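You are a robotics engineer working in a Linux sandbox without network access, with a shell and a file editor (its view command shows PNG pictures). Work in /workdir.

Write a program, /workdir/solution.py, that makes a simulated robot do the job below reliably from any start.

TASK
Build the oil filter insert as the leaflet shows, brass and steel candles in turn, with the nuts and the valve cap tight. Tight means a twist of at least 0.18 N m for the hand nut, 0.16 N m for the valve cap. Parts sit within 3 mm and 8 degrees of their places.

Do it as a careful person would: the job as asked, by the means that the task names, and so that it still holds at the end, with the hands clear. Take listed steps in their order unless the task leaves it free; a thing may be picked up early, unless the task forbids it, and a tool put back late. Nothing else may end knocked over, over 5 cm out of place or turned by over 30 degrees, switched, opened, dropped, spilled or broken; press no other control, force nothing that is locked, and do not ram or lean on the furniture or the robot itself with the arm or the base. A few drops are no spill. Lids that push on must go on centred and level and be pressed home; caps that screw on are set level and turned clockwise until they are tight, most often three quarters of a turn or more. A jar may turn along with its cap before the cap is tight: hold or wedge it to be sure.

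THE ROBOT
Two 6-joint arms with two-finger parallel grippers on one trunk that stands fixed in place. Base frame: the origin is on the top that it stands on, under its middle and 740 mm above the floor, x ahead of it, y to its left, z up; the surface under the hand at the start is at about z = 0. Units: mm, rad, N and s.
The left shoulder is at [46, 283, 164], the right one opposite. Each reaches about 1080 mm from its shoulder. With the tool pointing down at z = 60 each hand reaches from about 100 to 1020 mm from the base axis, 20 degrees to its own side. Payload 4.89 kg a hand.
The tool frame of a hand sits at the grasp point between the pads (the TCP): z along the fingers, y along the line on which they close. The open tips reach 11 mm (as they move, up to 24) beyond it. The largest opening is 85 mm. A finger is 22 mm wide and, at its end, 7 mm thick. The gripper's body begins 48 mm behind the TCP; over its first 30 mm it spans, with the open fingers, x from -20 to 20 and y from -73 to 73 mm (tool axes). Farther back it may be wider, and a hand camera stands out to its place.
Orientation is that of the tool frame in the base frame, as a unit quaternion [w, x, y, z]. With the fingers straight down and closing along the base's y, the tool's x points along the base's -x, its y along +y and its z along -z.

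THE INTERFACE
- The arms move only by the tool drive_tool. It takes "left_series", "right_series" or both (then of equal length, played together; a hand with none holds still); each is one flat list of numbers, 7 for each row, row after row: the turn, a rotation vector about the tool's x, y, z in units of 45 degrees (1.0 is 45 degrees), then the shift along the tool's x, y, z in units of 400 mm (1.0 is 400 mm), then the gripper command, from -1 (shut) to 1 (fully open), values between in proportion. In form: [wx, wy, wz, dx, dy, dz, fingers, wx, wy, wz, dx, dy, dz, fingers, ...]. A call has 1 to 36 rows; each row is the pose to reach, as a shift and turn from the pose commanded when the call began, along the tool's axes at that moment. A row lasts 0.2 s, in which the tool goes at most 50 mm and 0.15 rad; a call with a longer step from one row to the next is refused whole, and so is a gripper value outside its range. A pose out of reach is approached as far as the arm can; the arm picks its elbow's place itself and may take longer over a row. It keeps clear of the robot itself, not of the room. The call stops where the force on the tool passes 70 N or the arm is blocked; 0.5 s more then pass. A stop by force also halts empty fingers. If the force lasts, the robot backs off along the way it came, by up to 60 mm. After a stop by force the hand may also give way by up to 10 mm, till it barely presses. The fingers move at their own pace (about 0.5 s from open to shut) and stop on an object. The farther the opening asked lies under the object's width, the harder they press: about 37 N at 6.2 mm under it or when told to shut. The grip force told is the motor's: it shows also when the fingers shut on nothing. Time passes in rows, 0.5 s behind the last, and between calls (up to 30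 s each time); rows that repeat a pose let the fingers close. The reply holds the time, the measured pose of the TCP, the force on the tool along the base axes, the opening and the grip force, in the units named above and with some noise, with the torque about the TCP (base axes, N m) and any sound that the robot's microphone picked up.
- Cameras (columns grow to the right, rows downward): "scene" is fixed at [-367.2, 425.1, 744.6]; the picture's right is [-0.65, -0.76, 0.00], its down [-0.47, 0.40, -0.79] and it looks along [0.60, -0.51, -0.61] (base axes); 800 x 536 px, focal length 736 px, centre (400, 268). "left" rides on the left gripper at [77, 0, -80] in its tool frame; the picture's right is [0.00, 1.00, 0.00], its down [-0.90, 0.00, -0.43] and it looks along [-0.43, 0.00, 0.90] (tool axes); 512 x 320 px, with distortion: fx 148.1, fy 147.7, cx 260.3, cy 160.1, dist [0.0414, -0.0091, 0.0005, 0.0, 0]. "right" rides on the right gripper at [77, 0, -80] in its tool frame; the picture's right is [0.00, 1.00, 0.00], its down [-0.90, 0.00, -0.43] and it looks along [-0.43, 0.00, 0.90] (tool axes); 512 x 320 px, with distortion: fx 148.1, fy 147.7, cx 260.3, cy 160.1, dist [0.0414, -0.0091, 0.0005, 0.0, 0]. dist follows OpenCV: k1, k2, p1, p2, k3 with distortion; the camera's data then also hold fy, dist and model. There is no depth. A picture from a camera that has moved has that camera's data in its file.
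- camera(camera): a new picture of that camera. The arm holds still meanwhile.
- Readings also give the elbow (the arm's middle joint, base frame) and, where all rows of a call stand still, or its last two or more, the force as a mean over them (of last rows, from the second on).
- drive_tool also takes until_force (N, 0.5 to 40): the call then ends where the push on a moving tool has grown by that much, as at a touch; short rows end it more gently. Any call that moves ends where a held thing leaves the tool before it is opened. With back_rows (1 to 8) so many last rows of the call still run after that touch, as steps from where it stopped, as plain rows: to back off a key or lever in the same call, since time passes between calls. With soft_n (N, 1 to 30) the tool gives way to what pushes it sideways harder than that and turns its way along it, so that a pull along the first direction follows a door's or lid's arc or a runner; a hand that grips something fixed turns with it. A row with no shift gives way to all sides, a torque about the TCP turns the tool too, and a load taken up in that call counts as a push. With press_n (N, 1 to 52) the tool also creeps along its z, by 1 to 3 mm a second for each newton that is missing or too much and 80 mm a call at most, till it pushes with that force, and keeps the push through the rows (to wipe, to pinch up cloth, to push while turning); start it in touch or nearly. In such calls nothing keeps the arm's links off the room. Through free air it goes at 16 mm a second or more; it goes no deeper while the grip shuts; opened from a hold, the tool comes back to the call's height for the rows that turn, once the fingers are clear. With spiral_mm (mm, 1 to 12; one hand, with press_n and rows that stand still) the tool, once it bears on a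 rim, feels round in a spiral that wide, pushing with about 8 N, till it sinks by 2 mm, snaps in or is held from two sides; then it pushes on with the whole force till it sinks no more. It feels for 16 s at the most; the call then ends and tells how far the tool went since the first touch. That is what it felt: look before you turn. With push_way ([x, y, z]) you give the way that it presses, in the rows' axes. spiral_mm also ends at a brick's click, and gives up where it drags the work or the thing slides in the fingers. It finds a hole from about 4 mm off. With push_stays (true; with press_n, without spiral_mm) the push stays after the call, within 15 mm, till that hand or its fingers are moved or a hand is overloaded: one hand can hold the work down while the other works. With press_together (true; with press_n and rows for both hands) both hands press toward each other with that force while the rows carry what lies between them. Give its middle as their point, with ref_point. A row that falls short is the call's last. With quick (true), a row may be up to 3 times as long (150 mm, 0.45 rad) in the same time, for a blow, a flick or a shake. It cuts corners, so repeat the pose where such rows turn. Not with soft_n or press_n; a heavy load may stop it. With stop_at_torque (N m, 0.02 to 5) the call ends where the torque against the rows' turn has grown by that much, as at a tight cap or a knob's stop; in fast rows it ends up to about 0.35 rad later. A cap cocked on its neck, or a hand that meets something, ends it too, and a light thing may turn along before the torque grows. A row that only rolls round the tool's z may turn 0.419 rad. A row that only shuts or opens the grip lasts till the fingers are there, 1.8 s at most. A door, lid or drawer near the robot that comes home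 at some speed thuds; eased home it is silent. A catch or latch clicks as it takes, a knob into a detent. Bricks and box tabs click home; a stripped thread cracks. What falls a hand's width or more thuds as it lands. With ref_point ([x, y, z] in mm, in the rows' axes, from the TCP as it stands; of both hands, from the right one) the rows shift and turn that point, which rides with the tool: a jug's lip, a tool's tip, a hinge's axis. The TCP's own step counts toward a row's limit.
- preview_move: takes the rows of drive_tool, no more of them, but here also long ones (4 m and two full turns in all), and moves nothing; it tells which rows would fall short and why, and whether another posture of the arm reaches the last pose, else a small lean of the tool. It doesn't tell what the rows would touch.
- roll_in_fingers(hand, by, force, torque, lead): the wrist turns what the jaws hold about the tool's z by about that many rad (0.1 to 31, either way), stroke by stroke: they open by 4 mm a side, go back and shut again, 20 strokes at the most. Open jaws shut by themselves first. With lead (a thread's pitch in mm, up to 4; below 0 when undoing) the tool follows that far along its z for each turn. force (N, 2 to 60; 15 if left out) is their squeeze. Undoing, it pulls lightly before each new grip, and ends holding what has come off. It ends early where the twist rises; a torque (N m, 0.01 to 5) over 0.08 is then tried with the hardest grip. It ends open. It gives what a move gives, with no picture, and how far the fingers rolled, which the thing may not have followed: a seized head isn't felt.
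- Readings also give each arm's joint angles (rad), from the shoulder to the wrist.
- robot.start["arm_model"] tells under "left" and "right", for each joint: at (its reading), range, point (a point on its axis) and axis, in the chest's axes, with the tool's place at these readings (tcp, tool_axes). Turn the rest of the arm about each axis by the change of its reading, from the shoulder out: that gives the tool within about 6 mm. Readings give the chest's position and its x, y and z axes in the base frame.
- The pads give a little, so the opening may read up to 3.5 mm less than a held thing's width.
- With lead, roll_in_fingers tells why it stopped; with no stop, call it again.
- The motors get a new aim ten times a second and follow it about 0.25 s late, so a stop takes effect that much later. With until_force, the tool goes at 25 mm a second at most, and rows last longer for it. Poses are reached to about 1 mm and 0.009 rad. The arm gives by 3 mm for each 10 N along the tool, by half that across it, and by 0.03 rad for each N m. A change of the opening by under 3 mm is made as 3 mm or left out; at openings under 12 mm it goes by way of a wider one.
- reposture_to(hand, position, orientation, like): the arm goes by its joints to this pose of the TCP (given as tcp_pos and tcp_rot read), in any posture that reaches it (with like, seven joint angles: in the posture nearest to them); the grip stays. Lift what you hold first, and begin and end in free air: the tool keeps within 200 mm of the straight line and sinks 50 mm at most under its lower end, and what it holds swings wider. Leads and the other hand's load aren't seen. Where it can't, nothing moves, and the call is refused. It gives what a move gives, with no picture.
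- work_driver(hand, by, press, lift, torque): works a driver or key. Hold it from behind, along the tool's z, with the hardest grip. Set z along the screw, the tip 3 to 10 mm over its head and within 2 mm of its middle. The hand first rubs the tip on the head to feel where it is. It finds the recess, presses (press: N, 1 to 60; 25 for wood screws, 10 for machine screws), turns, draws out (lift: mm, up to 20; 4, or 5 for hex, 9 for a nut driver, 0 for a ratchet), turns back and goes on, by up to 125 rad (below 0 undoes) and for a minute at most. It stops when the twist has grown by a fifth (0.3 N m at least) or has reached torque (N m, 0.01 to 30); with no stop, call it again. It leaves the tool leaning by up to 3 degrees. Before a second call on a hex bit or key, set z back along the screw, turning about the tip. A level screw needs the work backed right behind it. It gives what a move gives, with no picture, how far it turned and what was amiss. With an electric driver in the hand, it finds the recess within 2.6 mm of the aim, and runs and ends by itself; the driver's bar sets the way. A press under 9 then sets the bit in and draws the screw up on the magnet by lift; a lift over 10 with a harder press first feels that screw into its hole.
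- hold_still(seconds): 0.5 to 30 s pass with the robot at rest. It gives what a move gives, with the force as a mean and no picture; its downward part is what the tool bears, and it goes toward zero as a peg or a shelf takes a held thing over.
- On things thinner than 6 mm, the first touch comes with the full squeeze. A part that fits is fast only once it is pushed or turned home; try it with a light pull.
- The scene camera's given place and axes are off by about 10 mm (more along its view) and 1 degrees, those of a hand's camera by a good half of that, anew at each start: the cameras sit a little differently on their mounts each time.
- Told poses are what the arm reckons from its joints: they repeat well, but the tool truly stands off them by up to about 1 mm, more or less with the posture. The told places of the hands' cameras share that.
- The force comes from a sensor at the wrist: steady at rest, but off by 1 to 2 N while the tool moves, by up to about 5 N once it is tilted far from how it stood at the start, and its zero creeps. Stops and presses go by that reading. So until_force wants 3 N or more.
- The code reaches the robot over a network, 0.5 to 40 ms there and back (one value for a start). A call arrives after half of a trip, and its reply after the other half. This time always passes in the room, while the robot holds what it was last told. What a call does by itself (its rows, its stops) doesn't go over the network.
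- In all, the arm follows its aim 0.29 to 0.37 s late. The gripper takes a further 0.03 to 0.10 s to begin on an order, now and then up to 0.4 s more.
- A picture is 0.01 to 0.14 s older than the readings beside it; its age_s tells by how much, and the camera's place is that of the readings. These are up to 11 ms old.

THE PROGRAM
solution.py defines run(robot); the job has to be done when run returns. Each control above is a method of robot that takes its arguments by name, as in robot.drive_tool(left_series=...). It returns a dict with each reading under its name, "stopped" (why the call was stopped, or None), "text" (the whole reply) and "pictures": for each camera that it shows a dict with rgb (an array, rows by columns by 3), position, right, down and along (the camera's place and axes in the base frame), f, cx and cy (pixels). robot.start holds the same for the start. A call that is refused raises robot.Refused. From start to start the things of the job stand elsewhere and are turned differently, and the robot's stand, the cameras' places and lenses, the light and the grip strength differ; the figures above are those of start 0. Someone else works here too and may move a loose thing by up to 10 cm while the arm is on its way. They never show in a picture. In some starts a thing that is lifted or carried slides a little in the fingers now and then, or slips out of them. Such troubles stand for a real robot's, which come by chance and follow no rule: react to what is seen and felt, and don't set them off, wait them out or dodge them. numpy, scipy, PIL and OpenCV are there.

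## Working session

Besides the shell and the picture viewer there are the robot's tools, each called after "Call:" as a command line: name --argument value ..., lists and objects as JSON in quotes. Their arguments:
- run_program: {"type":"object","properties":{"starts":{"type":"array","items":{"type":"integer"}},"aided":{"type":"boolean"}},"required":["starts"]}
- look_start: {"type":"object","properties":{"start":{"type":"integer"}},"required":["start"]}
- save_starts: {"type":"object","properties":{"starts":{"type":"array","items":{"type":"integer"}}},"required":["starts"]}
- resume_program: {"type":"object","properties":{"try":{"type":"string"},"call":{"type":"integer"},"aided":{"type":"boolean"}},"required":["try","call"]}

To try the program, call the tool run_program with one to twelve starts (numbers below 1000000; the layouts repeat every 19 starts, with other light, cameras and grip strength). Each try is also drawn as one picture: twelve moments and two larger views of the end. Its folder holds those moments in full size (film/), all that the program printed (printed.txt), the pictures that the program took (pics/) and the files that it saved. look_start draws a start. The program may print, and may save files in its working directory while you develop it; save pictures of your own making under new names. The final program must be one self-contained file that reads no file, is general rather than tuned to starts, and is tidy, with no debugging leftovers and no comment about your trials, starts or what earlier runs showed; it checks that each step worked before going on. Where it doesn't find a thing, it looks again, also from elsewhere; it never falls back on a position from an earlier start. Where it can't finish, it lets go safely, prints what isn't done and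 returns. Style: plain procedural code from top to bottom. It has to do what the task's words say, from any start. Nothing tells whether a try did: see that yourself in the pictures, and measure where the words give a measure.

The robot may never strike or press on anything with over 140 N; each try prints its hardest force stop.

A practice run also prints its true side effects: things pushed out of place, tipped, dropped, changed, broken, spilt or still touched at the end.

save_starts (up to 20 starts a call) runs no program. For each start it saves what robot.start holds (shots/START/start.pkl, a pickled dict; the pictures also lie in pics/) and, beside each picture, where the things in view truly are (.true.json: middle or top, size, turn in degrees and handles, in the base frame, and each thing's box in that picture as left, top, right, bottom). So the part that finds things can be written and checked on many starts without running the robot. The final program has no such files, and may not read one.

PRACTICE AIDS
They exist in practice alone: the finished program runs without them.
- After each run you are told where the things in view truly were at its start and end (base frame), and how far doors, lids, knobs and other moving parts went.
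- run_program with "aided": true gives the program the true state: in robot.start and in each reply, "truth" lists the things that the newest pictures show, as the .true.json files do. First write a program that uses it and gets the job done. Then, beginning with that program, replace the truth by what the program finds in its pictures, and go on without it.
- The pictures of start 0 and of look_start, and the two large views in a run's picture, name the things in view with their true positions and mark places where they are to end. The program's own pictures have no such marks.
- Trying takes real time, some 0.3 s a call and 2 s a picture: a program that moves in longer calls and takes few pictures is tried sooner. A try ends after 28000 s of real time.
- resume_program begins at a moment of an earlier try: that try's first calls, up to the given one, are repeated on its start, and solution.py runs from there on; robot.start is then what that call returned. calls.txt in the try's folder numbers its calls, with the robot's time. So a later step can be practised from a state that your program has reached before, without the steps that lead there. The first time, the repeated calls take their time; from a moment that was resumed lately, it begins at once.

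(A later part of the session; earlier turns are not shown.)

```bash
cd /workdir && cat src/40_parts.py src/50_motion.py
```

```text
# ---------------------------------------------------------------- finding the loose parts

def part_outline(kind, foot, axes, view):
    """The edges of a round part whose foot is here and whose axis is the third of the axes."""
    shape, axis = KINDS[kind], axes[:, 2]
    toward = axes.T @ (eye(view)[0] - foot)
    away, bearing = np.hypot(*toward[:2]), np.arctan2(toward[1], toward[0])
    aslant = away > 2 * shape["radius"]
    under = "under" in shape and toward[2] < shape["face"] / 2 + 0.6 * away
    lines, weights = [], []
    for k, (height, radius, side) in enumerate(shape["edges"] + shape.get("under", ())):
        count = int(14 + 1.6 * radius)
        facing = np.cos(np.arange(count) * 2 * np.pi / count - bearing)
        lines.append(circle(foot + height * axis, radius, count, axes))
        if under != (k >= len(shape["edges"])):
            weights.append(np.zeros(count))
        elif (height - toward[2] if under else toward[2] - height) > 0.3 * away:
            weights.append((side * facing >= 0.3 * abs(side)) * (1.0 if height > 2 or under else 0.5) * (aslant or side < 1))
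        else:
            weights.append((facing >= 0.3) * float(radius > shape["radius"] - 2.8))
    heights = np.arange(3, shape["face"] - 2, 3.0)[:, None]
    flank = np.arccos(shape["radius"] / max(away, shape["radius"]))
    for angle in (bearing - flank, bearing + flank):
        rim = foot + shape["radius"] * axes[:, :2] @ (np.cos(angle), np.sin(angle))
        lines.append(np.hstack([rim + heights * axis, np.tile(axis, (len(heights), 1))]))
        weights.append(np.full(len(heights), 0.7 * aslant))
    return np.vstack(lines), np.concatenate(weights)


def plate_outline(foot, axes, view=None):
    """The top plate's rim, its nine holes and the mouth of its neck; the first axis points to a stud hole."""
    face = foot + PLATE * axes[:, 2]
    lines = [circle(face, RIM, 100, axes), circle(foot + KINDS["plate"]["height"] * axes[:, 2], 8.45, 24, axes)]
    for degrees in range(0, 360, 40):
        lines.append(circle(face + RING * axes[:, :2] @ heading(degrees), TIP_HOLE if degrees % 120 else STUD_HOLE, 16, axes))
    line = np.vstack(lines)
    return line, np.ones(len(line))


def spun(yaw):
    return Rotation.from_euler("z", yaw, degrees=True).as_matrix()


def is_short(kind):
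    return KINDS[kind]["height"] < 30


def loose_part(kind, place, rest, way=None, flipped=False):
    """A part that rests at this place and height. If it lies on its side, way is the yaw from its foot to its top.

    Which way up a short part is can be told only from close by; till then it is in doubt.
    """
    doubt = is_short(kind) and kind != "washer" and rest == 0
    return {"kind": kind, "place": place, "rest": rest, "way": way, "flipped": flipped, "doubt": doubt}


def part_pose(part):
    """A loose part's foot and axes."""
    shape, spot = KINDS[part["kind"]], np.r_[part["place"], part["rest"]]
    if part["flipped"]:
        return spot + (0, 0, shape["face"]), np.diag([1.0, -1, -1])
    if part["way"] is None:
        return spot, np.eye(3)
    axes = spun(part["way"])[:, ::-1] * (-1, 1, 1)
    return spot + (0, 0, shape["radius"]) - shape["face"] / 2 * axes[:, 2], axes


def fit_loose(views, part, solids=(), reaches=(2.5, 2, 1.5, 1.2)):
    """The part as the views show it near where it is thought to be, and the support of its outline."""
    def moved(change):
        return {**part, "place": part["place"] + change[:2], "way": None if part["way"] is None else part["way"] + change[2]}

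    change, support = fit(views, lambda change, view: part_outline(part["kind"], *part_pose(moved(change)), view),
                          np.zeros(3), (5, 5, 8 * (part["way"] is not None)), reaches, solids)
    return moved(change), support


def fit_attitude(views, part, solids):
    """The part standing, upside down or lying, whichever suits these close views best, and the support of its outline."""
    kind = part["kind"]
    attitudes = [(None, False), (None, "under" in KINDS[kind])] + [(way, False) for way in range(0, 360, 20)]
    fits = [fit_loose(views, loose_part(kind, part["place"], part["rest"], *attitude), solids, (4, 3, 2, 1.5, 1.2))
            for attitude in attitudes]
    log("  attitude", kind, np.array([s for _, s in fits[:2]]), np.array([(p["way"], s) for p, s in sorted(fits[2:], key=lambda f: -f[1])[:3]]).ravel())
    return max(fits, key=lambda found: found[1])


def nearest_views(views, place):
    """The few views that show this spot of the table best."""
    def distance(view):
        spot = np.r_[place, 20]
        return np.linalg.norm(eye(view)[0] - spot) + 999 * (1 - sample(view["free"], project(view, spot[None]))[0])

    return sorted(views, key=distance)[:5]


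def standing_maps(level, kind, rest):
    """For each cell: how well the edges, and how well the colours, suit a part of this kind standing there.

    level gives the top-down maps for a height.
    """
    shape = KINDS[kind]
    radius, face = shape["radius"], level(shape["face"] + rest)
    edges = np.mean([ring_score(face, r) for r in shape["rings"]], 0).clip(0)
    if rest == PLATE_TOP:
        return edges, np.full(edges.shape, 0.5)
    inner = shape["rings"][1] + 1.5 if shape["rings"][1:] else 0
    top = {name: band_mean(face, name, inner, radius - 1.5) for name in ("red", "yellow", "green", "blue", "light")}
    contrast = top["light"] - band_mean(level(0), "light", radius + 6, radius + 20)
    grey = ramp(top["red"] + top["yellow"] + top["green"], 0.7, 0.3)
    colours = ramp(top["blue"], 0.9, 0.5)
    if kind != "plate":
        colours *= ramp(band_mean(level(0), "blue", radius + 6, radius + 20), 0.05, 0.25)
    if kind == "brass candle":
        colours *= ramp(band_mean(level(45), "yellow", 0, 7), 0.2, 0.6) * ramp(band_mean(level(75), "yellow", 0, 7), 0.05, 0.2)
    elif kind == "steel candle":
        body = [band_mean(level(45), name, 0, 7) for name in ("red", "yellow", "green", "blue")]
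        colours *= grey * ramp(sum(body[:3]), 0.5, 0.2) * ramp(body[3], 1.0, 0.7)
    elif kind == "magnet":
        body = band_mean(level(30), "light", 0, 9) - band_mean(level(0), "light", 25, 45)
        colours *= grey * ramp(np.minimum(body, contrast), -0.05, -0.3)
    elif kind == "spacer":
        colours *= ramp(top["red"], 0.1, 0.5) * ramp(band_mean(level(45), "red", 0, 6), 0.1, 0.5)
    elif kind == "spring":
        beside = np.maximum(band_mean(face, "yellow", radius + 3, radius + 7), band_mean(level(45), "yellow", 0, 7))
        colours *= ramp(top["yellow"], 0.25, 0.65) * ramp(beside, 0.9, 0.45)
    elif kind == "cap":
        colours *= ramp(top["yellow"] + 0.4 * ramp(contrast, 0.3, 0.7), 0.4, 0.7)
    elif kind == "washer":
        colours *= ramp(band_mean(face, "wood", 13, 24), 0.02, 0.09) * ramp(top["yellow"] + top["green"], 0.8, 0.4) if rest else grey
    elif kind == "nut":
        colours *= grey * ramp(top["light"] - band_mean(face, "light", 0, 2.5), 0.0, 0.2) * ramp(contrast, -0.7, -0.4)
    elif kind == "poppet":
        solid = band_mean(face, "light", 0, 3) - band_mean(face, "light", 10, 12)
        colours *= grey * ramp(solid, 0.1, 0.45) * ramp(contrast, 0.1, 0.45)
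    else:
        colours *= grey
    return edges, colours


def lying_maps(level, kind, rest):
    """For each cell: how well the edges and the colours suit a part of this kind lying there, and along which yaw."""
    shape, maps = KINDS[kind], level(KINDS[kind]["radius"] + rest)
    spots = make_grid((0, 0), 51, maps["cell"])
    edges, ways = np.zeros((2, *maps["cos"].shape))
    for way in range(0, 180, 5):
        along, aside = abs(spots @ heading(way)) - shape["face"] / 2, abs(spots @ heading(way + 90)) - 1.05 * shape["radius"]
        flanks, ends = np.exp(-0.5 * (aside / 1.3) ** 2) * (along < 0), np.exp(-0.5 * (along / 2) ** 2) * (aside < 0)
        pattern = (0.4 * ends / ends.sum() - 0.7 * flanks / flanks.sum()).astype(np.float32)
        score = cv2.filter2D(np.dstack([maps["cos"], maps["sin"]]) @ heading(2 * way), -1, pattern, borderType=cv2.BORDER_CONSTANT)
        edges, ways = np.maximum(edges, score), np.where(score > edges, way, ways)
    if rest == PLATE_TOP:
        return edges, np.full(edges.shape, 0.5), ways
    body = {name: band_mean(maps, name, 0, shape["radius"] - 2) for name in ("red", "yellow", "green", "blue", "wood")}
    own = {"brass candle": body["yellow"], "spring": body["yellow"], "cap": body["yellow"], "spacer": body["red"]}
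    colours = ramp(own[kind], 0.2, 0.5) if kind in own else ramp(body["red"] + body["yellow"] + body["green"] + body["wood"], 0.7, 0.3)
    return edges, colours * ramp(body["blue"], 0.9, 0.5) * ramp(band_mean(level(0), "blue", 20, 50), 0.1, 0.4), ways


def sight(views, grid, allowed, wanted):
    """The likeliest spots for each wanted kind, standing or fallen, as parts with a score.

    A short part may also have fallen on the filter's plate.
    """
    level = lru_cache(5)(lambda height: level_maps(views, grid, height))
    on_plate = np.linalg.norm(grid - job["base"][:2], axis=2) < RIM
    on_rack = np.any([np.linalg.norm(grid - spot[:2], axis=2) < 9 for spot in job["rack"]] or [allowed], 0)
    for kind, count in wanted.items():
        shape = KINDS[kind]
        rests = [0.0] + [PLATE_TOP] * (has_plate() and is_short(kind))
        options = [(rest, *standing_maps(level, kind, rest), None) for rest in {shape["rest"], *rests}]
        options += [(rest, *lying_maps(level, kind, rest)) for rest in rests if kind not in ("plate", "washer")]
        for rest, edges, colours, ways in options:
            score = edges * colours * (allowed if rest == 0 else on_plate if rest == PLATE_TOP else on_rack)
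            taken = [solid for solid in filter_solids() + loose_solids() if solid[4] > rest]
            for x, y, radius, _, _ in taken + TRUNK + job["rack"] * (kind != "washer"):
                score[np.hypot(grid[..., 0] - x, grid[..., 1] - y) < radius + shape["radius"] - 4] = 0
            for _ in range(count + 2):
                cell = np.unravel_index(np.argmax(score), score.shape)
                if score[cell] < 0.1:
                    break
                for way in [None] if ways is None else [ways[cell], ways[cell] + 180]:
                    part, support = fit_loose(nearest_views(views, grid[cell]), loose_part(kind, grid[cell], rest, way), taken,
                                              (2, 1.5, 1.2) if way is None else (4, 3, 2, 1.5, 1.2))
                    yield part, (0.8 if way is not None and part["doubt"] else 1) * np.sqrt(score[cell] * colours[cell] * support)
                score[np.linalg.norm(grid - grid[cell], axis=2) < 20] = 0


def overlap(part, other):
    return any(np.hypot(a[0] - b[0], a[1] - b[1]) < a[2] + b[2] - 5 for a in part_solids(part) for b in part_solids(other))


def table_middle():
    return TABLE + (-60, job["edge"])


def detect(views, middle, half):
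    """Add the missing parts that the views show in a window of the table; the likeliest sighting claims its spot first.

    Gives the faint sightings of short parts, the best first.
    """
    grid, faint = make_grid(middle, np.add(half, 45), 1.5), []
    free = room_gaps(np.insert(grid.reshape(-1, 2), 2, 0, axis=1)).reshape(grid.shape[:2]) > 5
    allowed = (abs(grid - middle) <= half).all(2) & free & (abs(grid - table_middle()) < TABLE).all(2)
    sightings, found = sight(views, grid, allowed, missing()), []
    for part, score in sorted(sightings, key=lambda sighting: (sighting[0]["kind"] != "plate", -sighting[1])):
        if part["kind"] not in missing() or any(overlap(part, other) for other in found):
            continue
        if score > SURE and part["rest"] != PLATE_TOP:
            log("   found", part["kind"], part["place"], part["rest"], part["way"], score)
            found.append(part)
            job["loose"].append(part)
        elif score > FAINT and is_short(part["kind"]):
            log("   faint", part["kind"], part["place"], part["rest"], part["way"], score)
            faint.append(part)
    return faint

# ---------------------------------------------------------------- moving
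# A pose is x, y, z of the TCP, then yaw, pitch and roll; with no pitch and roll the fingers point straight down.

def pose_at(place, z, yaw, pitch=0.0, roll=0.0):
    return np.array([place[0], place[1], z, yaw, pitch, roll], float)


def pose_axes(pose):
    return upright(pose[3]) @ Rotation.from_rotvec([pose[5], pose[4], 0], degrees=True).as_matrix()


def pose_of(place, axes, near_yaw):
    """The pose with this place and these axes whose yaw is nearest to the one given."""
    down = np.array([0, 0, -1.0])
    level = Rotation.align_vectors([down], [axes[:, 2]])[0].as_matrix() @ axes
    yaw = near_yaw + (np.degrees(np.arctan2(-level[1, 0], -level[0, 0])) - near_yaw + 180) % 360 - 180
    roll, pitch, _ = Rotation.from_matrix(upright(yaw).T @ axes).as_rotvec(degrees=True)
    return np.r_[place, yaw, pitch, roll]


def shoulder(hand):
    return np.array([60.0, 420.0 * SIDE[hand]])


def arm_yaw(hand, place):
    """The yaw at which the last joint is in the middle of its range, with the hand over this place."""
    dx, dy = place[:2] - shoulder(hand)
    return np.degrees(np.arctan2(dy, dx) + SIDE[hand] * np.arcsin(min(1.0, 133 / np.hypot(dx, dy))))


def adopt_readings(hand):
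    """Take the measured pose as the commanded one, as the robot does after a stop."""
    place, axes = tool_pose(hand)
    joints = now[hand + "_joint angles"]
    aim[hand].update(place=place, axes=axes, pose=pose_of(place, axes, SIDE[hand] * np.degrees(joints[6] - joints[0])))


def rows_for(hand, poses):
    rows, turn = [], np.zeros(3)
    for pose in poses:
        # Past half a turn, the rotation vector keeps growing instead of flipping over.
        short = Rotation.from_matrix(aim[hand]["axes"].T @ pose_axes(pose)).as_rotvec()
        turn = min(short, short * (1 - 2 * np.pi / max(np.linalg.norm(short), 1e-6)),
                   key=lambda option: np.linalg.norm(option - turn))
        shift = aim[hand]["axes"].T @ (pose[:3] - aim[hand]["place"]) / 400
        rows += [*turn / (np.pi / 4), *shift, aim[hand]["width"] / 42.6 - 1]
    return {hand + "_series": [float(value) for value in rows]}


def between(start, waypoints, step, turn):
    """Poses along the waypoints, at most so many mm and degrees apart."""
    poses = []
    for end in waypoints:
        count = int(np.ceil(max(np.linalg.norm((end - start)[:3]) / step, np.linalg.norm((end - start)[3:]) / turn, 0.5)))
        poses += [start + (end - start) * (k + 1) / count for k in range(count)]
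        start = end
    return poses


def move(robot, hand, *waypoints, step=42.0, **options):
    """Drive a hand through the waypoints. True if it got there with nothing stopping it."""
    poses = between(aim[hand]["pose"], waypoints, step, 7.5)
    poses.append(poses[-1])
    while poses:
        count = 36
        while abs(np.array(poses[:count])[:, 3] - aim[hand]["pose"][3]).max() > 170:
            count -= 1
        batch, poses = poses[:count], poses[count:]
        reply = robot.drive_tool(**rows_for(hand, batch), **options)
        now.update(reply)
        end = batch[-1]
        place, axes = tool_pose(hand)
        error = Rotation.from_matrix(pose_axes(end).T @ axes).as_rotvec()
        if reply["stopped"] or np.linalg.norm(place - end[:3]) > 6 or np.linalg.norm(error) > 0.04:
            log("stop", hand, end, place, reply["stopped"], now[hand + "_wrist_force"])
            adopt_readings(hand)
            return False
        # The arm lands a little off its aim each time; the readings slowly correct the belief about that aim.
        trust = 0.3 if np.linalg.norm(end[:3] - aim[hand]["pose"][:3]) > 10 and not poses and not options else 0.0
        aim[hand].update(pose=end, place=end[:3] + trust * (place - end[:3]),
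                         axes=pose_axes(end) @ Rotation.from_rotvec(trust * error).as_matrix())
    return True


def raised(pose, by):
    return pose + (0, 0, by, 0, 0, 0)


def set_fingers(robot, hand, width):
    """Open or shut the fingers on the spot; gives the opening that they came to."""
    aim[hand]["width"] = float(np.clip(width, 0, 85.2))
    now.update(robot.drive_tool(**{hand + "_series": [0, 0, 0, 0, 0, 0, aim[hand]["width"] / 42.6 - 1]}))
    return now[hand + "_width"]


def hang(hand):
    """How far the fingers, or what they hold, may reach under the TCP."""
    return max(25.0, np.linalg.norm(job["held"]["foot"])) + 8 if job["held"] and hand == job["hand"] else 25.0


def at_height(pose, z):
    """The pose at this height on the way down to a pose: straight over it, or back along the hand's lean beside a column."""
    beside = min(np.linalg.norm(pose[:2] - shoulder(hand)) for hand in SIDE) < 190
    return np.r_[pose[:2] - beside * (z - pose[2]) * pose_axes(pose)[:2, 2], z, pose[3:]]


def route(hand, pose, extra=0.0):
    """Waypoints to a pose by way of a height that clears the work and stays under the parked hand."""
    start = aim[hand]["pose"]
    first, last = (at_height(end, np.clip(end[2], SAFE + hang(hand) + extra, 300)) for end in (start, pose))
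    # The hand crosses over and turns well clear of the mast and the leaflet, and swings round the arm's own column.
    near, far = (np.r_[np.clip(end[0], 150, 520), end[1:]] for end in (first, last))
    way = [first, near, far, last, pose]
    line = far[:2] - near[:2]
    share = np.clip((shoulder(hand) - near[:2]) @ line / max(line @ line, 1), 0, 1)
    middle = near + share * (far - near)
    away = middle[:2] - shoulder(hand)
    if 0 < share < 1 and np.linalg.norm(away) < 300:
        middle[:2] = shoulder(hand) + away * 300 / np.linalg.norm(away)
        way.insert(2, middle)
    return [point for k, point in enumerate(way) if np.abs(point - ([start] + way)[k]).max() > 0.01] or [pose]


def reachable(robot, hand, waypoints):
    """Whether the arm can follow the waypoints, and keeps off the room and the other arm with all that it carries."""
    hull, solids = gripper_points(aim[hand]["width"]), robot_solids(hand)
    if job["held"] and hand == job["hand"]:
        hull = np.vstack([hull, circle(job["held"]["foot"], KINDS[job["held"]["kind"]]["radius"], 24, job["held"]["axes"])[:, :3]])
    if any(clearance(hand, pose, hull, solids) < -1 for pose in between(waypoints[0], waypoints, 30, 15)[1:]):
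        log("  no room on the way", hand, waypoints[-1])
        return False
    try:
        poses = between(aim[hand]["pose"], waypoints, 150, 30)
        return "fall short" not in robot.preview_move(**rows_for(hand, poses))["text"]
    except robot.Refused:
        return False


def rise(robot, hand):
    """Go up out of the work, slowly at first."""
    start, top = aim[hand]["pose"], SAFE + hang(hand) + 5
    if top > start[2]:
        move(robot, hand, at_height(start, min(start[2] + 25, top)), step=10)
        move(robot, hand, at_height(start, top))


def park_pose(hand):
    """High over the table, with the upper arm upright and its housing turned away from the work."""
    return pose_at((411, 222 * SIDE[hand]), 620, 0)


def park(robot, hand):
    return any(move(robot, hand, *route(hand, park_pose(hand), extra)) for extra in (35, 100))


def take_turn(robot, hand):
    """Make this the working hand; the other one gets out of its way."""
    if job["hand"] not in (None, hand):
        park(robot, job["hand"])
    job["hand"] = hand


def look(robot, hand):
    return make_view(hand, robot.camera(camera=hand)["pictures"][hand], now[hand + "_width"])


# ---------------------------------------------------------------- what stands in the way

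def built_place(kind, degrees):
    return job["base"][:2] if degrees is None else on_ring(job["base"], degrees)


def filter_solids():
    """The base and what is built on it, as upright cylinders (x, y, radius, foot, top)."""
    solids = [(*job["base"][:2], RIM - 1, 0, DECK - 1)]
    solids += [(*on_ring(job["base"], degrees), 4, DECK, STUD_TOP - 1) for degrees in (0, 120, 240)]
    for kind, degrees in job["built"]:
        place, seat = built_place(kind, degrees), KINDS[kind]["seat"]
        solids.append((*place, KINDS[kind]["radius"] - 0.5, seat, seat + KINDS[kind]["face"] - 1))
        if kind == "plate" or "candle" in kind:
            solids.append((*place, 12 if kind == "plate" else 3, seat, seat + KINDS[kind]["height"] - 1))
    return solids


def held_pose(tool):
    """The held part's foot and axes in the base frame."""
    return tool[0] + tool[1] @ job["held"]["foot"], tool[1] @ job["held"]["axes"]


def held_solids(view):
    if job["held"] is None:
        return []
    shape, foot = KINDS[job["held"]["kind"]], held_pose(view["tool"])[0]
    return [(*foot[:2], shape["radius"] + 1.5, foot[2], foot[2] + shape["face"])]


def part_solids(part):
    shape, rest = KINDS[part["kind"]], part["rest"]
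    if part["way"] is None:
        return [(*part["place"], shape["radius"], rest, rest + shape["face"]),
                (*part["place"], 14 if part["kind"] == "plate" else 4, rest, rest + shape["height"])]
    foot, axes = part_pose(part)
    return [(*(foot + along * axes[:, 2])[:2], shape["radius"] + 1, rest, rest + 2 * shape["radius"])
            for along in np.arange(5, shape["height"], 7)]


def loose_solids(but=None):
    return [solid for part in job["loose"] if part is not but for solid in part_solids(part)]


def robot_solids(hand):
    """The camera mast, both columns, and the shoulder and upper arm of the arm that is parked while this hand works."""
    other = OTHER[hand]
    inward = heading(arm_yaw(other, park_pose(other)) - 90 * SIDE[other])
    return TRUNK + [(*shoulder(hand), 62, 0, 230)] + [(*(shoulder(other) + k * inward), 62, 0, 650) for k in (0, 80, 155)]


def all_solids(hand, but=None):
    return filter_solids() + loose_solids(but) + job["rack"] + robot_solids(hand)


def gripper_points(width):
    """Points about 7 mm apart all over the gripper, its camera and the wrist, in the tool frame."""
    bodies, points = gripper_boxes(width), []
    for x, y, z in (((45, 105), (-25, 25), (-66, -110)), ((-38, 38), (-55, 55), (-70, -130)), ((-40, 40), (-40, 40), (-130, -230))):
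        bodies.append(np.array([(a, b, c) for c in z for b in y for a in x]))
    for body in bodies:
        corners = body.reshape(2, 2, 2, 3)
        shares = [np.linspace(0, 1, 2 + int(np.linalg.norm(np.diff(corners, axis=k), axis=3).max() / 7)) for k in range(3)]
        block = np.einsum("ia,jb,kc,ijkd->abcd", *[np.array([1 - share, share]) for share in shares], corners)
        skin = np.ones(block.shape[:3], bool)
        skin[1:-1, 1:-1, 1:-1] = False
        points.append(block[skin])
    return np.vstack(points)


def arm_balls(hand, pose):
    """The elbow and the wrist's links at this pose, as balls (x, y, z, radius)."""
    back = -pose_axes(pose)[:, 2]
    wrist = pose[:3] + 242 * back
    yaw = arm_yaw(hand, wrist)
    ahead, left = np.r_[heading(yaw), 0], np.r_[heading(yaw + 90), 0]
    link = np.cross(left, back) / np.linalg.norm(np.cross(left, back))
    root = np.r_[shoulder(hand), 164]
    out, up = (wrist - 100 * link - root) @ ahead, (wrist - 100 * link - root)[2]
    span = np.hypot(out, up)
    slope = np.arctan2(up, out) + np.arccos(np.clip((425 ** 2 + span ** 2 - 392 ** 2) / (2 * 425 * span), -1, 1))
    elbow = root + 425 * (np.cos(slope) * ahead + (0, 0, np.sin(slope))) - 27 * SIDE[hand] * left
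    corners = root + out * ahead + (0, 0, up) + 13 * SIDE[hand] * left, wrist - 100 * link, wrist + 10 * link
    links = np.vstack([np.linspace(*corners[:2], 4), np.linspace(*corners[1:], 4)[1:]])
    return np.vstack([np.r_[elbow, 57], np.insert(links, 3, 43, axis=1)])


def room_gaps(points):
    """How far each point is from the wall on the right and its two ribs, the post behind the table, and the leaflet."""
    x, y, z = points.T
    ribs = [np.hypot(np.maximum(abs(x - at) - 28, 0), np.maximum(y - job["edge"], 0)) for at in (-246, 515)]
    foot, yaw, half = job["leaflet"]
    behind, aside = ((points[:, :2] - foot) @ heading(yaw + turn) for turn in (0, 90))
    leaflet = np.max([abs(aside) - half, 0.47 * z - 0.88 * behind, z - 270], 0)
    return np.min([y - job["edge"] + 68, *ribs, 668 - x, leaflet], 0)


def clearance(hand, pose, hull, solids):
    """The least gap between the arm with this hull, at this pose and on the way down to it, and the things round it."""
    balls = np.vstack([np.insert(pose[:3] + hull @ pose_axes(pose).T, 3, 0, axis=1), arm_balls(hand, pose)])
    x, y, z, size = balls.T
    gap = min((z - size)[np.r_[hull[:, 2] < -40, size[len(hull):] > 0]].min() - 4, (room_gaps(balls[:, :3]) - size).min() - 5)
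    for at_x, at_y, radius, _, top in solids:
        gap = min(gap, (np.maximum(np.sqrt((x - at_x) ** 2 + (y - at_y) ** 2) - radius, z - top) - size).min())
    return gap


def map_room(views):
    """Find the table's right edge, where the wall begins, and the foot of the leaflet, which is 420 mm wide."""
    grid = make_grid((480, -150), (280, 650), 4.0)
    table = level_maps(views, grid, 0.0)["blue"]
    ys = grid[0, :, 1]
    job["edge"] = min(NEAR_EDGE, max(ys[(table[grid[:, 0, 0] < 460].mean(0) < 0.15) & (ys < -400)], default=ys[0]) + 4)
    spots, sightings = make_grid((0, 0), (40, 248), 4.0), []
    for yaw in range(-8, 9):
        behind, aside = spots @ heading(yaw), abs(spots @ heading(yaw + 90))
        pattern = (abs(behind) < 30) * (aside < 240) * np.where((behind > 0) & (aside < 210), -1, 1)
        score = cv2.filter2D(table, -1, pattern.astype(np.float32)) * (abs(grid[..., 0] - 540) < 90)
        sightings.append((*best_cell(score, grid), yaw))
    foot, _, yaw = max(sightings, key=lambda sighting: sighting[1])
    job["leaflet"] = (foot, yaw, 212)
    log("room", job["edge"], job["leaflet"])


def map_rack(views, middle, half):
    """Find the washers' wooden rack, if it is in this window of the table: a rail with a cross foot at each end."""
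    shape = np.array([(k, 0) for k in range(-84, 85, 6)] + [(end, k) for end in (-88, 88) for k in range(-24, 25, 8)])
    grid, spots, sightings = make_grid(middle, np.add(half, 100), 2.0), make_grid((0, 0), 110, 2.0), []
    wood = level_maps(views, grid, KINDS["washer"]["rest"])["wood"]
    for yaw in range(0, 180, 2):
        turned = shape @ spun(yaw)[:2, :2].T
        apart = np.linalg.norm(spots[:, :, None] - turned, axis=3).min(2)
        on, beside = apart < 6, (apart > 12) & (apart < 18)
        place, score = best_cell(cv2.filter2D(wood, -1, (on / on.sum() - beside / beside.sum()).astype(np.float32)), grid)
        sightings.append((score, place + turned))
    score, rack = max(sightings, key=lambda sighting: sighting[0])
    log("rack", score, rack[14], rack[28] - rack[0])
    if score > 0.3:
        job["rack"] = [(*spot, 6.5, 0, 14) for spot in rack]
```

```bash
cd /workdir && cat src/60_survey.py src/70_pick.py
```

```text
# ---------------------------------------------------------------- looking over the table

def look_from(robot, hand, poses):
    """Views from those of the poses that the hand can reach."""
    take_turn(robot, hand)
    views = []
    for pose in poses:
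        way = route(hand, pose)
        if reachable(robot, hand, way) and move(robot, hand, *way):
            views.append(look(robot, hand))
    return views


def sweep(robot, hand, z):
    """Views of this hand's half of the table."""
    stops = ((340, 400, 90), (520, 420, 0), (520, 190, 0), (470, -20, -50), (320, 20, -60), (200, 120, -80), (290, 210, 20))
    return look_from(robot, hand, [pose_at((x, y * SIDE[hand]), z, yaw * SIDE[hand]) for x, y, yaw in stops])


def stand_for(hand, spot, least):
    """The place nearest to a spot between the mast and the leaflet that is at least so far from the arm's column."""
    away = np.clip(spot, (150, -900), (520, 900)) - shoulder(hand)
    return shoulder(hand) + away * np.clip(np.linalg.norm(away), least, 720) / np.linalg.norm(away)


def clear_pose(hand, pose):
    """The pose, raised as far as it takes to keep the hand off the things on the table."""
    hull, solids = gripper_points(aim[hand]["width"]), all_solids(hand)
    while pose[2] < SAFE + 25 and clearance(hand, pose, hull, solids) < 10:
        pose = raised(pose, 15)
    return pose


def circle_round(robot, hand, middle, z):
    """Views of a spot from four sides at this height, or from as near to that as the arm can stand."""
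    views = []
    for least in (280, 400):
        stand = stand_for(hand, middle, least)
        yaws = arm_yaw(hand, stand) + np.array([-135, -45, 45, 135])
        if aim[hand]["pose"][3] > yaws.mean():
            yaws = yaws[::-1]
        if len(views) < 3:
            views += look_from(robot, hand, [clear_pose(hand, pose_at(stand, z, yaw)) for yaw in yaws])
    return views


def views_round(robot, middle, z):
    """Views of a spot from the hand that suits it best."""
    hand = min(SIDE, key=lambda hand: abs(np.linalg.norm(middle - shoulder(hand)) - 420) + 150 * (hand != job["hand"]))
    return circle_round(robot, hand, middle, z) or circle_round(robot, OTHER[hand], middle, z)


def inspect(robot, part):
    """Find out from close by which way up a short part is. True if it is there at all."""
    views, support = views_round(robot, part["place"], part["rest"] + 2 * KINDS[part["kind"]]["radius"] + 38), 0
    if views:
        seen, support = fit_attitude(views, part, filter_solids() + loose_solids(part))
        part.update(seen)
    part["doubt"] = False
    log("inspected", part, support)
    return support > 0.42


def missing():
    """How many parts of each kind are neither built, held nor known to stand somewhere."""
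    known = [part["kind"] for part in job["loose"] + [job["held"]] if part] + [kind for kind, _ in job["built"]]
    return {kind: shape["count"] - known.count(kind) for kind, shape in KINDS.items() if shape["count"] > known.count(kind)}


def forget(part):
    job["loose"] = [other for other in job["loose"] if other is not part]


def take_stock(robot, views, middle, half):
    """Forget the parts in a window of the table that the views no longer show there, and find the missing ones."""
    map_rack(views, middle, half)
    for part in list(job["loose"]):
        if (abs(part["place"] - middle) <= half).all():
            seen, support = fit_loose(nearest_views(views, part["place"]), part, filter_solids() + loose_solids(part))
            if support < 0.35 or np.linalg.norm(seen["place"] - part["place"]) > 4:
                log("GONE", part, seen["place"], support)
                forget(part)
    fresh = (part for part in detect(views, middle, half) if part["kind"] in missing()
             and all(np.linalg.norm(part["place"] - place) > 12 for place in job["blank"]))
    job["blank"] = job["blank"][-12:]
    for part in islice(fresh, 3):
        job["blank"].append(part["place"])
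        if inspect(robot, part) and not any(overlap(part, other) for other in job["loose"]):
            job["blank"].pop()
            job["loose"].append(part)
    log("stock: missing", missing())


def look_again(robot, middle):
    """Take stock of what stands round a spot."""
    views = views_round(robot, middle, SAFE + 55)
    if views:
        take_stock(robot, views, middle, 135)


def search_table(robot):
    """Take stock of the whole table, from another height than the last time."""
    job["sweeps"] += 1
    hands, z = sorted(SIDE, key=lambda hand: hand != job["hand"]), (215, 180, 250)[job["sweeps"] % 3]
    views = [view for hand in hands for view in sweep(robot, hand, z)]
    if views:
        take_stock(robot, views, table_middle(), TABLE)


def calibrate_on_base(robot, hand, views):
    """Find the base, starting from this hand's views, and calibrate its camera on it. Gives the close views, or none."""
    for attempt in range(3):
        views = sweep(robot, hand, 220 + 40 * attempt) if attempt else views
        rough = spot_base(views, (320, 0), (230, 400))[0][:2]
        stand = stand_for(hand, rough, 300 + 60 * attempt)
        stops = [(0, 0, 165, 120), (0, 0, 165, 0), (0, 0, 165, -120), (60, 70, 245, -60), (0, -70, 245, 60)]
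        close = look_from(robot, hand, [pose_at(stand + (dx, dy), z, arm_yaw(hand, stand) + turn * SIDE[hand])
                                        for dx, dy, z, turn in stops])
        pose, support = calibrate(close, rough) if len(close) > 3 else (None, 0)
        log("calibrated", hand, pose, support, calibration[hand])
        if support > 0.5:
            job["base"] = pose
            return close
        calibration[hand] = np.zeros(6)
    return []


def survey(robot):
    """Map the room, calibrate both cameras and find every part. False if the base isn't found."""
    sweeps = {hand: sweep(robot, hand, 215) for hand in SIDE}
    views = sweeps["left"] + sweeps["right"]
    map_room(views)
    for hand in ("right", "left"):
        close = calibrate_on_base(robot, hand, sweeps[hand])
        if not close:
            return False
        views += close
    map_room(views)
    take_stock(robot, views, table_middle(), TABLE)
    # The parts are laid out the right way up.
    for part in job["loose"]:
        part["doubt"] &= part["way"] is not None
    return True


def has_plate():
    return ("plate", None) in job["built"]


def filter_outline(pose, view):
    """The edges of the filter as it is built so far that tell where it stands."""
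    if has_plate():
        line = plate_outline(np.r_[pose[:2], KINDS["plate"]["seat"]], spun(pose[2]))[0]
        line = np.vstack([line] + [circle(np.r_[on_ring(pose, degrees), STUD_TOP], 2.85, 20) for degrees in (0, 120, 240)])
    else:
        line = base_outline(pose)[0]
    return line, np.ones(len(line))


def screens():
    """The base and all else that may hide an edge of the filter, a little wider than they are."""
    return [(x, y, radius + 1.5, foot, top) for x, y, radius, foot, top in filter_solids()] + loose_solids()


def fit_filter(views, reaches=(3, 2, 1.5, 1.2)):
    """The filter's pose in the views, starting from where it is thought to be, and the support of its outline."""
    return fit(views, filter_outline, job["base"], (3, 3, 3), reaches, screens()[1:] + held_solids(views[-1]))


def refit_filter(view):
    """Bring the filter's pose up to date from a view. False if it isn't where it was."""
    pose, support = fit_filter([view])
    log("  filter", pose - job["base"], support)
    if support > 0.45:
        job["base"] = pose
    return support > 0.45


def find_filter(robot, hand):
    """Look for the filter round where it last stood."""
    last = job["base"]
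    for lift in (30, 110):
        views = circle_round(robot, hand, last[:2], SAFE + hang(hand) + lift)
        if not views:
            continue
        grid = make_grid(last[:2], 220, 1.5)
        maps = level_maps(views, grid, PLATE_TOP if has_plate() else DECK)
        place = best_cell(ring_score(maps, RIM) + (not has_plate()) * band_mean(maps, "green", 0, RIM), grid)[0]
        fits = []
        for turn in range(-56, 57, 8):
            job["base"] = np.r_[place, last[2] + turn]
            fits.append(fit_filter(views, (4, 3, 2, 1.5)))
        job["base"], support = max(fits, key=lambda found: found[1])
        log("FILTER found", job["base"], support, "was", last)
        if support > 0.5:
            return True
        job["base"] = last
    return False

# ---------------------------------------------------------------- picking up

def grip_width(kind):
    return 29.0 if kind == "plate" else 2 * KINDS[kind]["radius"]


def has_top(kind):
    """Whether a part's two ends differ."""
    return "under" in KINDS[kind] or "candle" in kind


def way_near(part, yaw):
    """Of the two ways along a lying part, the one nearer to this yaw."""
    return yaw + (part["way"] - yaw + 90) % 180 - 90


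def grasp_pose(part, yaw, pitch, along=0):
    """The pose at which the shut fingertips are as far down a part as its kind wants, so far along from its middle.

    A part that lies is taken across, at the yaw nearest to the one given.
    """
    shape, lean = KINDS[part["kind"]], abs(np.sin(np.radians(pitch)))
    ground = PLATE if part["kind"] == "plate" else PLATE_TOP * (part["rest"] >= PLATE_TOP)
    floor, corner = ground + min(2, shape["height"] - 5), 0
    if part["way"] is None:
        # Leaning pads reach down a low part with their lower corner.
        z = part["rest"] + shape["face"] - shape["grip"] - 3 * part["flipped"]
        corner = np.clip(11 - (z - floor) / lean, 0, 8) if pitch else 0
        pose = pose_at(part["place"] + along * heading(yaw), max(z, floor + (11 - corner) * lean), yaw, pitch)
    else:
        yaw = way_near(part, yaw)
        place = part["place"] + max(along - 8 * lean, 7.5 - shape["face"] / 2) * heading(yaw)
        pose = pose_at(place, max(ground + shape["radius"] - 6, floor + 11 * lean), yaw, pitch)
    pose[:3] -= pose_axes(pose) @ (-np.sign(pitch) * corner, 0, fingertip(grip_width(part["kind"])))
    return pose


def wrist_reach(hand, pose):
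    return np.linalg.norm(pose[:2] - 250 * pose_axes(pose)[:2, 2] - shoulder(hand))


def grasp_yaws(hand, part, pitch):
    """The yaws to choose from. A lying part can be stood up only by a hand that leans toward its top."""
    middle = arm_yaw(hand, part["place"])
    if part["way"] is None:
        return middle + np.arange(-160, 161, 10)
    step = 360 if pitch and has_top(part["kind"]) else 180
    return [yaw for yaw in part["way"] + np.arange(-720, 721, step) if abs(yaw - middle) < 165]


def grasp_manners(part, rank):
    """The hand's lean and its shift from the part's middle: the best ones at rank 0, the last resorts at rank 2."""
    if part["way"] is None and not part["flipped"]:
        return [[(0, 0)], [(0, 7), (0, -7), (-15, 0), (15, 0), (25, 0)], [(-35, 0), (-25, 0), (35, 0), (45, 0)]][rank]
    shifts = (0, 16, -16, 30, -30) if KINDS[part["kind"]]["face"] > 50 else (0, 7)[:rank]
    return list(product([(), (RAISING,), (0,)][rank], shifts))


def grasp_options(part, rank):
    """Ways to take a part that leave room for the arm and haven't failed twice, each with a score."""
    for hand, (pitch, along), play in product(SIDE, grasp_manners(part, rank), (12, 7)):
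        failed = [grasp[0] for place, grasp in job["failed"] if grasp[1] == pitch and np.linalg.norm(place - part["place"]) < 8]
        width = grip_width(part["kind"]) + play
        hull, solids = gripper_points(width), [solid for solid in all_solids(hand, part) if solid[4] >= part["rest"]]
        for yaw in grasp_yaws(hand, part, pitch) if len(failed) < 2 else ():
            pose = grasp_pose(part, yaw, pitch, along)
            reach = wrist_reach(hand, pose)
            gap = clearance(hand, pose, hull, solids) if 230 < reach < 860 else -9
            effort = (abs(yaw - aim[hand]["pose"][3]) + abs(yaw - arm_yaw(hand, pose))) / 150 + (hand != job["hand"])
            awkward = 5 * ramp(reach, 290, 230) + 4 * ramp(reach, 650, 860) + 2 * (play < 10) + abs(along) / 8
            awkward += 5 if pitch == RAISING else abs(pitch) / 5 + 2 * (along != 0)
            if gap > -1:
                again = 8 * any(abs(yaw - other) < 50 for other in failed) + 20 * (hand == job["shunned"])
                yield min(gap, 12) + 0.1 * min(gap, 30) - effort - awkward - again, part, hand, width, (yaw, pitch, along)


def plan_grasp(robot, parts):
    """Choose among these parts the part, hand, opening and grasp with the most room that the arm can reach.

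    Leaning and off-centre grasps come in only where no plain one is good enough.
    """
    options, refused = [], []
    for rank, least in enumerate((5, 0, -99)):
        options += [option for part in parts for option in grasp_options(part, rank)]
        for score, part, hand, width, grasp in sorted(options, key=lambda option: -option[0]):
            choice = (id(part), hand, grasp[1])
            if score < least or any(choice == other and abs(grasp[0] - yaw) < 25 for other, yaw in refused):
                continue
            take_turn(robot, hand)
            aim[hand]["width"] = width
            pose = grasp_pose(part, *grasp)
            if reachable(robot, hand, route(hand, pose, max(pose[2], 60))):
                log("grasp", part["kind"], part["place"], part["way"], hand, np.array(grasp), width, "score", score, "refused", len(refused))
                return part, hand, width, grasp
            refused.append((choice, grasp[0]))
    return None


def approach(robot, part, hand, grasp):
    """Come down round a part in two looks. Gives the views, or None if the part isn't there or the way is blocked."""
    views, over = [], max(solid[4] for solid in part_solids(part)) + 34
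    if not move(robot, hand, *route(hand, at_height(grasp_pose(part, *grasp), SAFE + 25))):
        return None
    for least in (0.22, 0.35):
        if views and not move(robot, hand, at_height(grasp_pose(part, *grasp), over), step=6, until_force=8):
            return None
        views.append(look(robot, hand))
        seen, support = max((fit_loose(views[-1:], part, filter_solids() + loose_solids(part), (4, 3, 2, 1.5, 1.2)[first:])
                             for first in (0, 2)), key=lambda found: found[1])
        log(" seen", seen["place"] - part["place"], seen["way"], support)
        if support < least:
            return None
        part.update(seen)
    pose = grasp_pose(part, *grasp)
    move(robot, hand, at_height(pose, over - 5), pose, step=5, until_force=6)
    return views if aim[hand]["pose"][2] < pose[2] + 3 else None


def push_lines(part):
    """Straight pushes that take a part to an open spot: how good its grasp is there, where the push begins, and its shift."""
    own, others = np.array(part_solids(part)), np.array(filter_solids() + loose_solids() + job["rack"] + TRUNK)

    def room(shift):
        apart = np.linalg.norm((own[:, :2] + shift)[:, None] - others[:, :2], axis=2) - own[:, 2:3] - others[:, 2]
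        return min(apart.min(), (room_gaps(np.insert(own[:, :2] + shift, 2, 0, axis=1)) - own[:, 2]).min())

    ways = range(0, 360, 45) if part["way"] is None else part["way"] + np.arange(0, 360, 90)
    for way, length in product(map(heading, ways), (60, 110)):
        moved = {**part, "place": part["place"] + length * way}
        on_table = (abs(moved["place"] - table_middle()) < TABLE - 60).all()
        if on_table and min(room(share * way) for share in range(10, length + 1, 10)) > min(room(0), 0) - 2:
            grasps = grasp_options(moved, 2 * (part["way"] is not None or part["flipped"]))
            back = ((own[:, :2] - part["place"]) @ way - own[:, 2]).min() - 17
            yield max([grasp[0] for grasp in grasps], default=-20) - length / 50, part["place"] + back * way, (length + 8) * way


def push_options(part):
    """Ways to push a part with the shut fingers, low down or over the rack: a score, the hand, and its first and last pose."""
    hull, heights = gripper_points(0), (4, 17)[:1 + (part_solids(part)[0][4] > 17)]
    for (score, start, shift), hand in product(push_lines(part), SIDE):
        solids = all_solids(hand)
        for turn, pitch, z in product(range(-135, 136, 45), (0, 25, -25), heights):
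            first = pose_at(start, z + 4 * (pitch != 0), arm_yaw(hand, start) + turn, pitch)
            first[:3] -= fingertip(0) * pose_axes(first)[:, 2]
            poses = np.linspace(first, first + np.r_[shift, 0, 0, 0, 0], 5)
            gap = min(clearance(hand, pose, hull, solids) if 240 < wrist_reach(hand, pose) < 840 else 0 for pose in poses)
            if gap > 1:
                yield score + min(gap, 10) / 2 - abs(pitch) / 12 - z / 5 - abs(turn) / 100, hand, first, poses[-1]


def nudge(robot, part):
    """Push a part that leaves no room for a grasp into the open, and look where it has got to. False if that can't be done."""
    forget(part)
    for score, hand, first, last in sorted(push_options(part), key=lambda option: -option[0])[:40]:
        take_turn(robot, hand)
        aim[hand]["width"] = 0.0
        if reachable(robot, hand, route(hand, first, 30) + [last]):
            log("NUDGE", hand, first, last, score)
            if move(robot, hand, *route(hand, at_height(first, SAFE + 25))) and move(robot, hand, first, step=5, until_force=6):
                move(robot, hand, last, step=4, until_force=10)
            rise(robot, hand)
            look_again(robot, part["place"] + (last - first)[:2])
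            return True
    return False


def pick(robot, kind):
    """Take a part of this kind and lift it a little. True if the working hand then holds it."""
    parts = [part for part in job["loose"] if part["kind"] == kind]
    for part in parts:
        if part["doubt"]:
            inspect(robot, part)
    plan = plan_grasp(robot, parts)
    if plan is None:
        log("NO GRASP", kind)
        if not any(nudge(robot, part) for part in parts if part["rest"] == 0):
            job["loose"] = [part for part in job["loose"] if part["kind"] != kind]
        job["failed"] = []
        return False
    part, hand, width, grasp = plan
    if part["way"] is not None and not has_top(kind):
        part["way"] = grasp[0]
    views = approach(robot, part, hand, grasp)
    forget(part)
    if views and abs(set_fingers(robot, hand, 0) - grip_width(kind)) < 2:
        (tool, axes), (foot, own) = tool_pose(hand), part_pose(part)
        foot = axes.T @ (foot - tool) * (1, 0, 1)
        own = axes.T @ (spun(plate_spin(views, part["place"])) if kind == "plate" else own)
        log(" shut", now[hand + "_width"], now[hand + "_finger_force"], foot)
        job["held"] = {"kind": kind, "foot": foot, "axes": own, "taken": (foot, own), "askew": own[2, 2] > -0.99 or grasp[2] != 0}
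        move(robot, hand, at_height(aim[hand]["pose"], aim[hand]["pose"][2] + 20), step=10)
        if holding(hand):
            return True
    log("PICK FAILED", bool(views), now[hand + "_width"])
    job["held"] = None
    job["failed"].append((part["place"], grasp))
    set_fingers(robot, hand, width)
    rise(robot, hand)
    look_again(robot, part["place"])
    return False


def holding(hand):
    return job["held"] is not None and now[hand + "_width"] > grip_width(job["held"]["kind"]) - 4


def plate_spin(views, place):
    """The yaw of one of the stud holes of the plate that lies here; they are the three smallest of its nine."""
    grid = make_grid(place, RIM, 1.0)
    maps = level_maps(views, grid, PLATE)
    small, large = ring_score(maps, STUD_HOLE), ring_score(maps, TIP_HOLE)
    yaws, studs = pattern_yaw(small - large, grid, place, RING, np.array([0, 120, 240]))
    _, holes = pattern_yaw(small + large, grid, place, RING, np.arange(0, 360, 40))
    return yaws[np.argmax(studs + 2 * holes)]


def measure_held(view):
    """See how the part sits in the fingers now. False if it has slid or swung so far that it wants a new grip."""
    held, (tool, axes) = job["held"], view["tool"]
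    kind, long = held["kind"], not is_short(held["kind"])

    def placed(change):
        turn = Rotation.from_rotvec(change[3:], degrees=True).as_matrix()
        return pivot + change[:3] + turn @ (held["taken"][0] - pivot), turn @ held["taken"][1]

    def outline(change, view):
        foot, own = placed(change)
        if kind == "plate":
            return plate_outline(tool + axes @ foot, axes @ own)
        return part_outline(kind, tool + axes @ foot, axes @ own, view)

    pivot, spin = np.array([0, 0, fingertip(grip_width(kind)) - 6]), 2 * (kind == "plate")
    change, support = fit([view], outline, np.zeros(6), (0.3, 0.5, 0.6, 0.2, 0.5, spin), (3, 2, 1.5, 1.2, 1.2))
    # A part that is still held has slid by less than the pads overlapped it.
    most = fingertip(grip_width(kind)) - held["taken"][0][2] + KINDS[kind]["face" if kind != "plate" else "height"] - 1
    near, far = [(change, support)], [(change, 0)]
    for slide, swing in product(np.arange(0, most, 3), (0, -7, 7) if long else (0,)):
        found = fit([view], outline, (0, 0, slide, 0, swing, 0), (0.4, 0.5, 2, 1, 4 if long else 0.5, spin), (3, 2, 1.2))
        if found[0][2] < most:
            (far if np.linalg.norm(placed(found[0])[0] - placed(change)[0]) > 2.5 else near).append(found)
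    (other, better), support = max(far, key=lambda found: found[1]), max(found[1] for found in near)
    slid = better > support + 0.15
    held["foot"], held["axes"] = placed(other if slid else change)
    log("  held", kind, change, support, "SLID" if slid else "other", other, better)
    return not slid and support > 0.25
```

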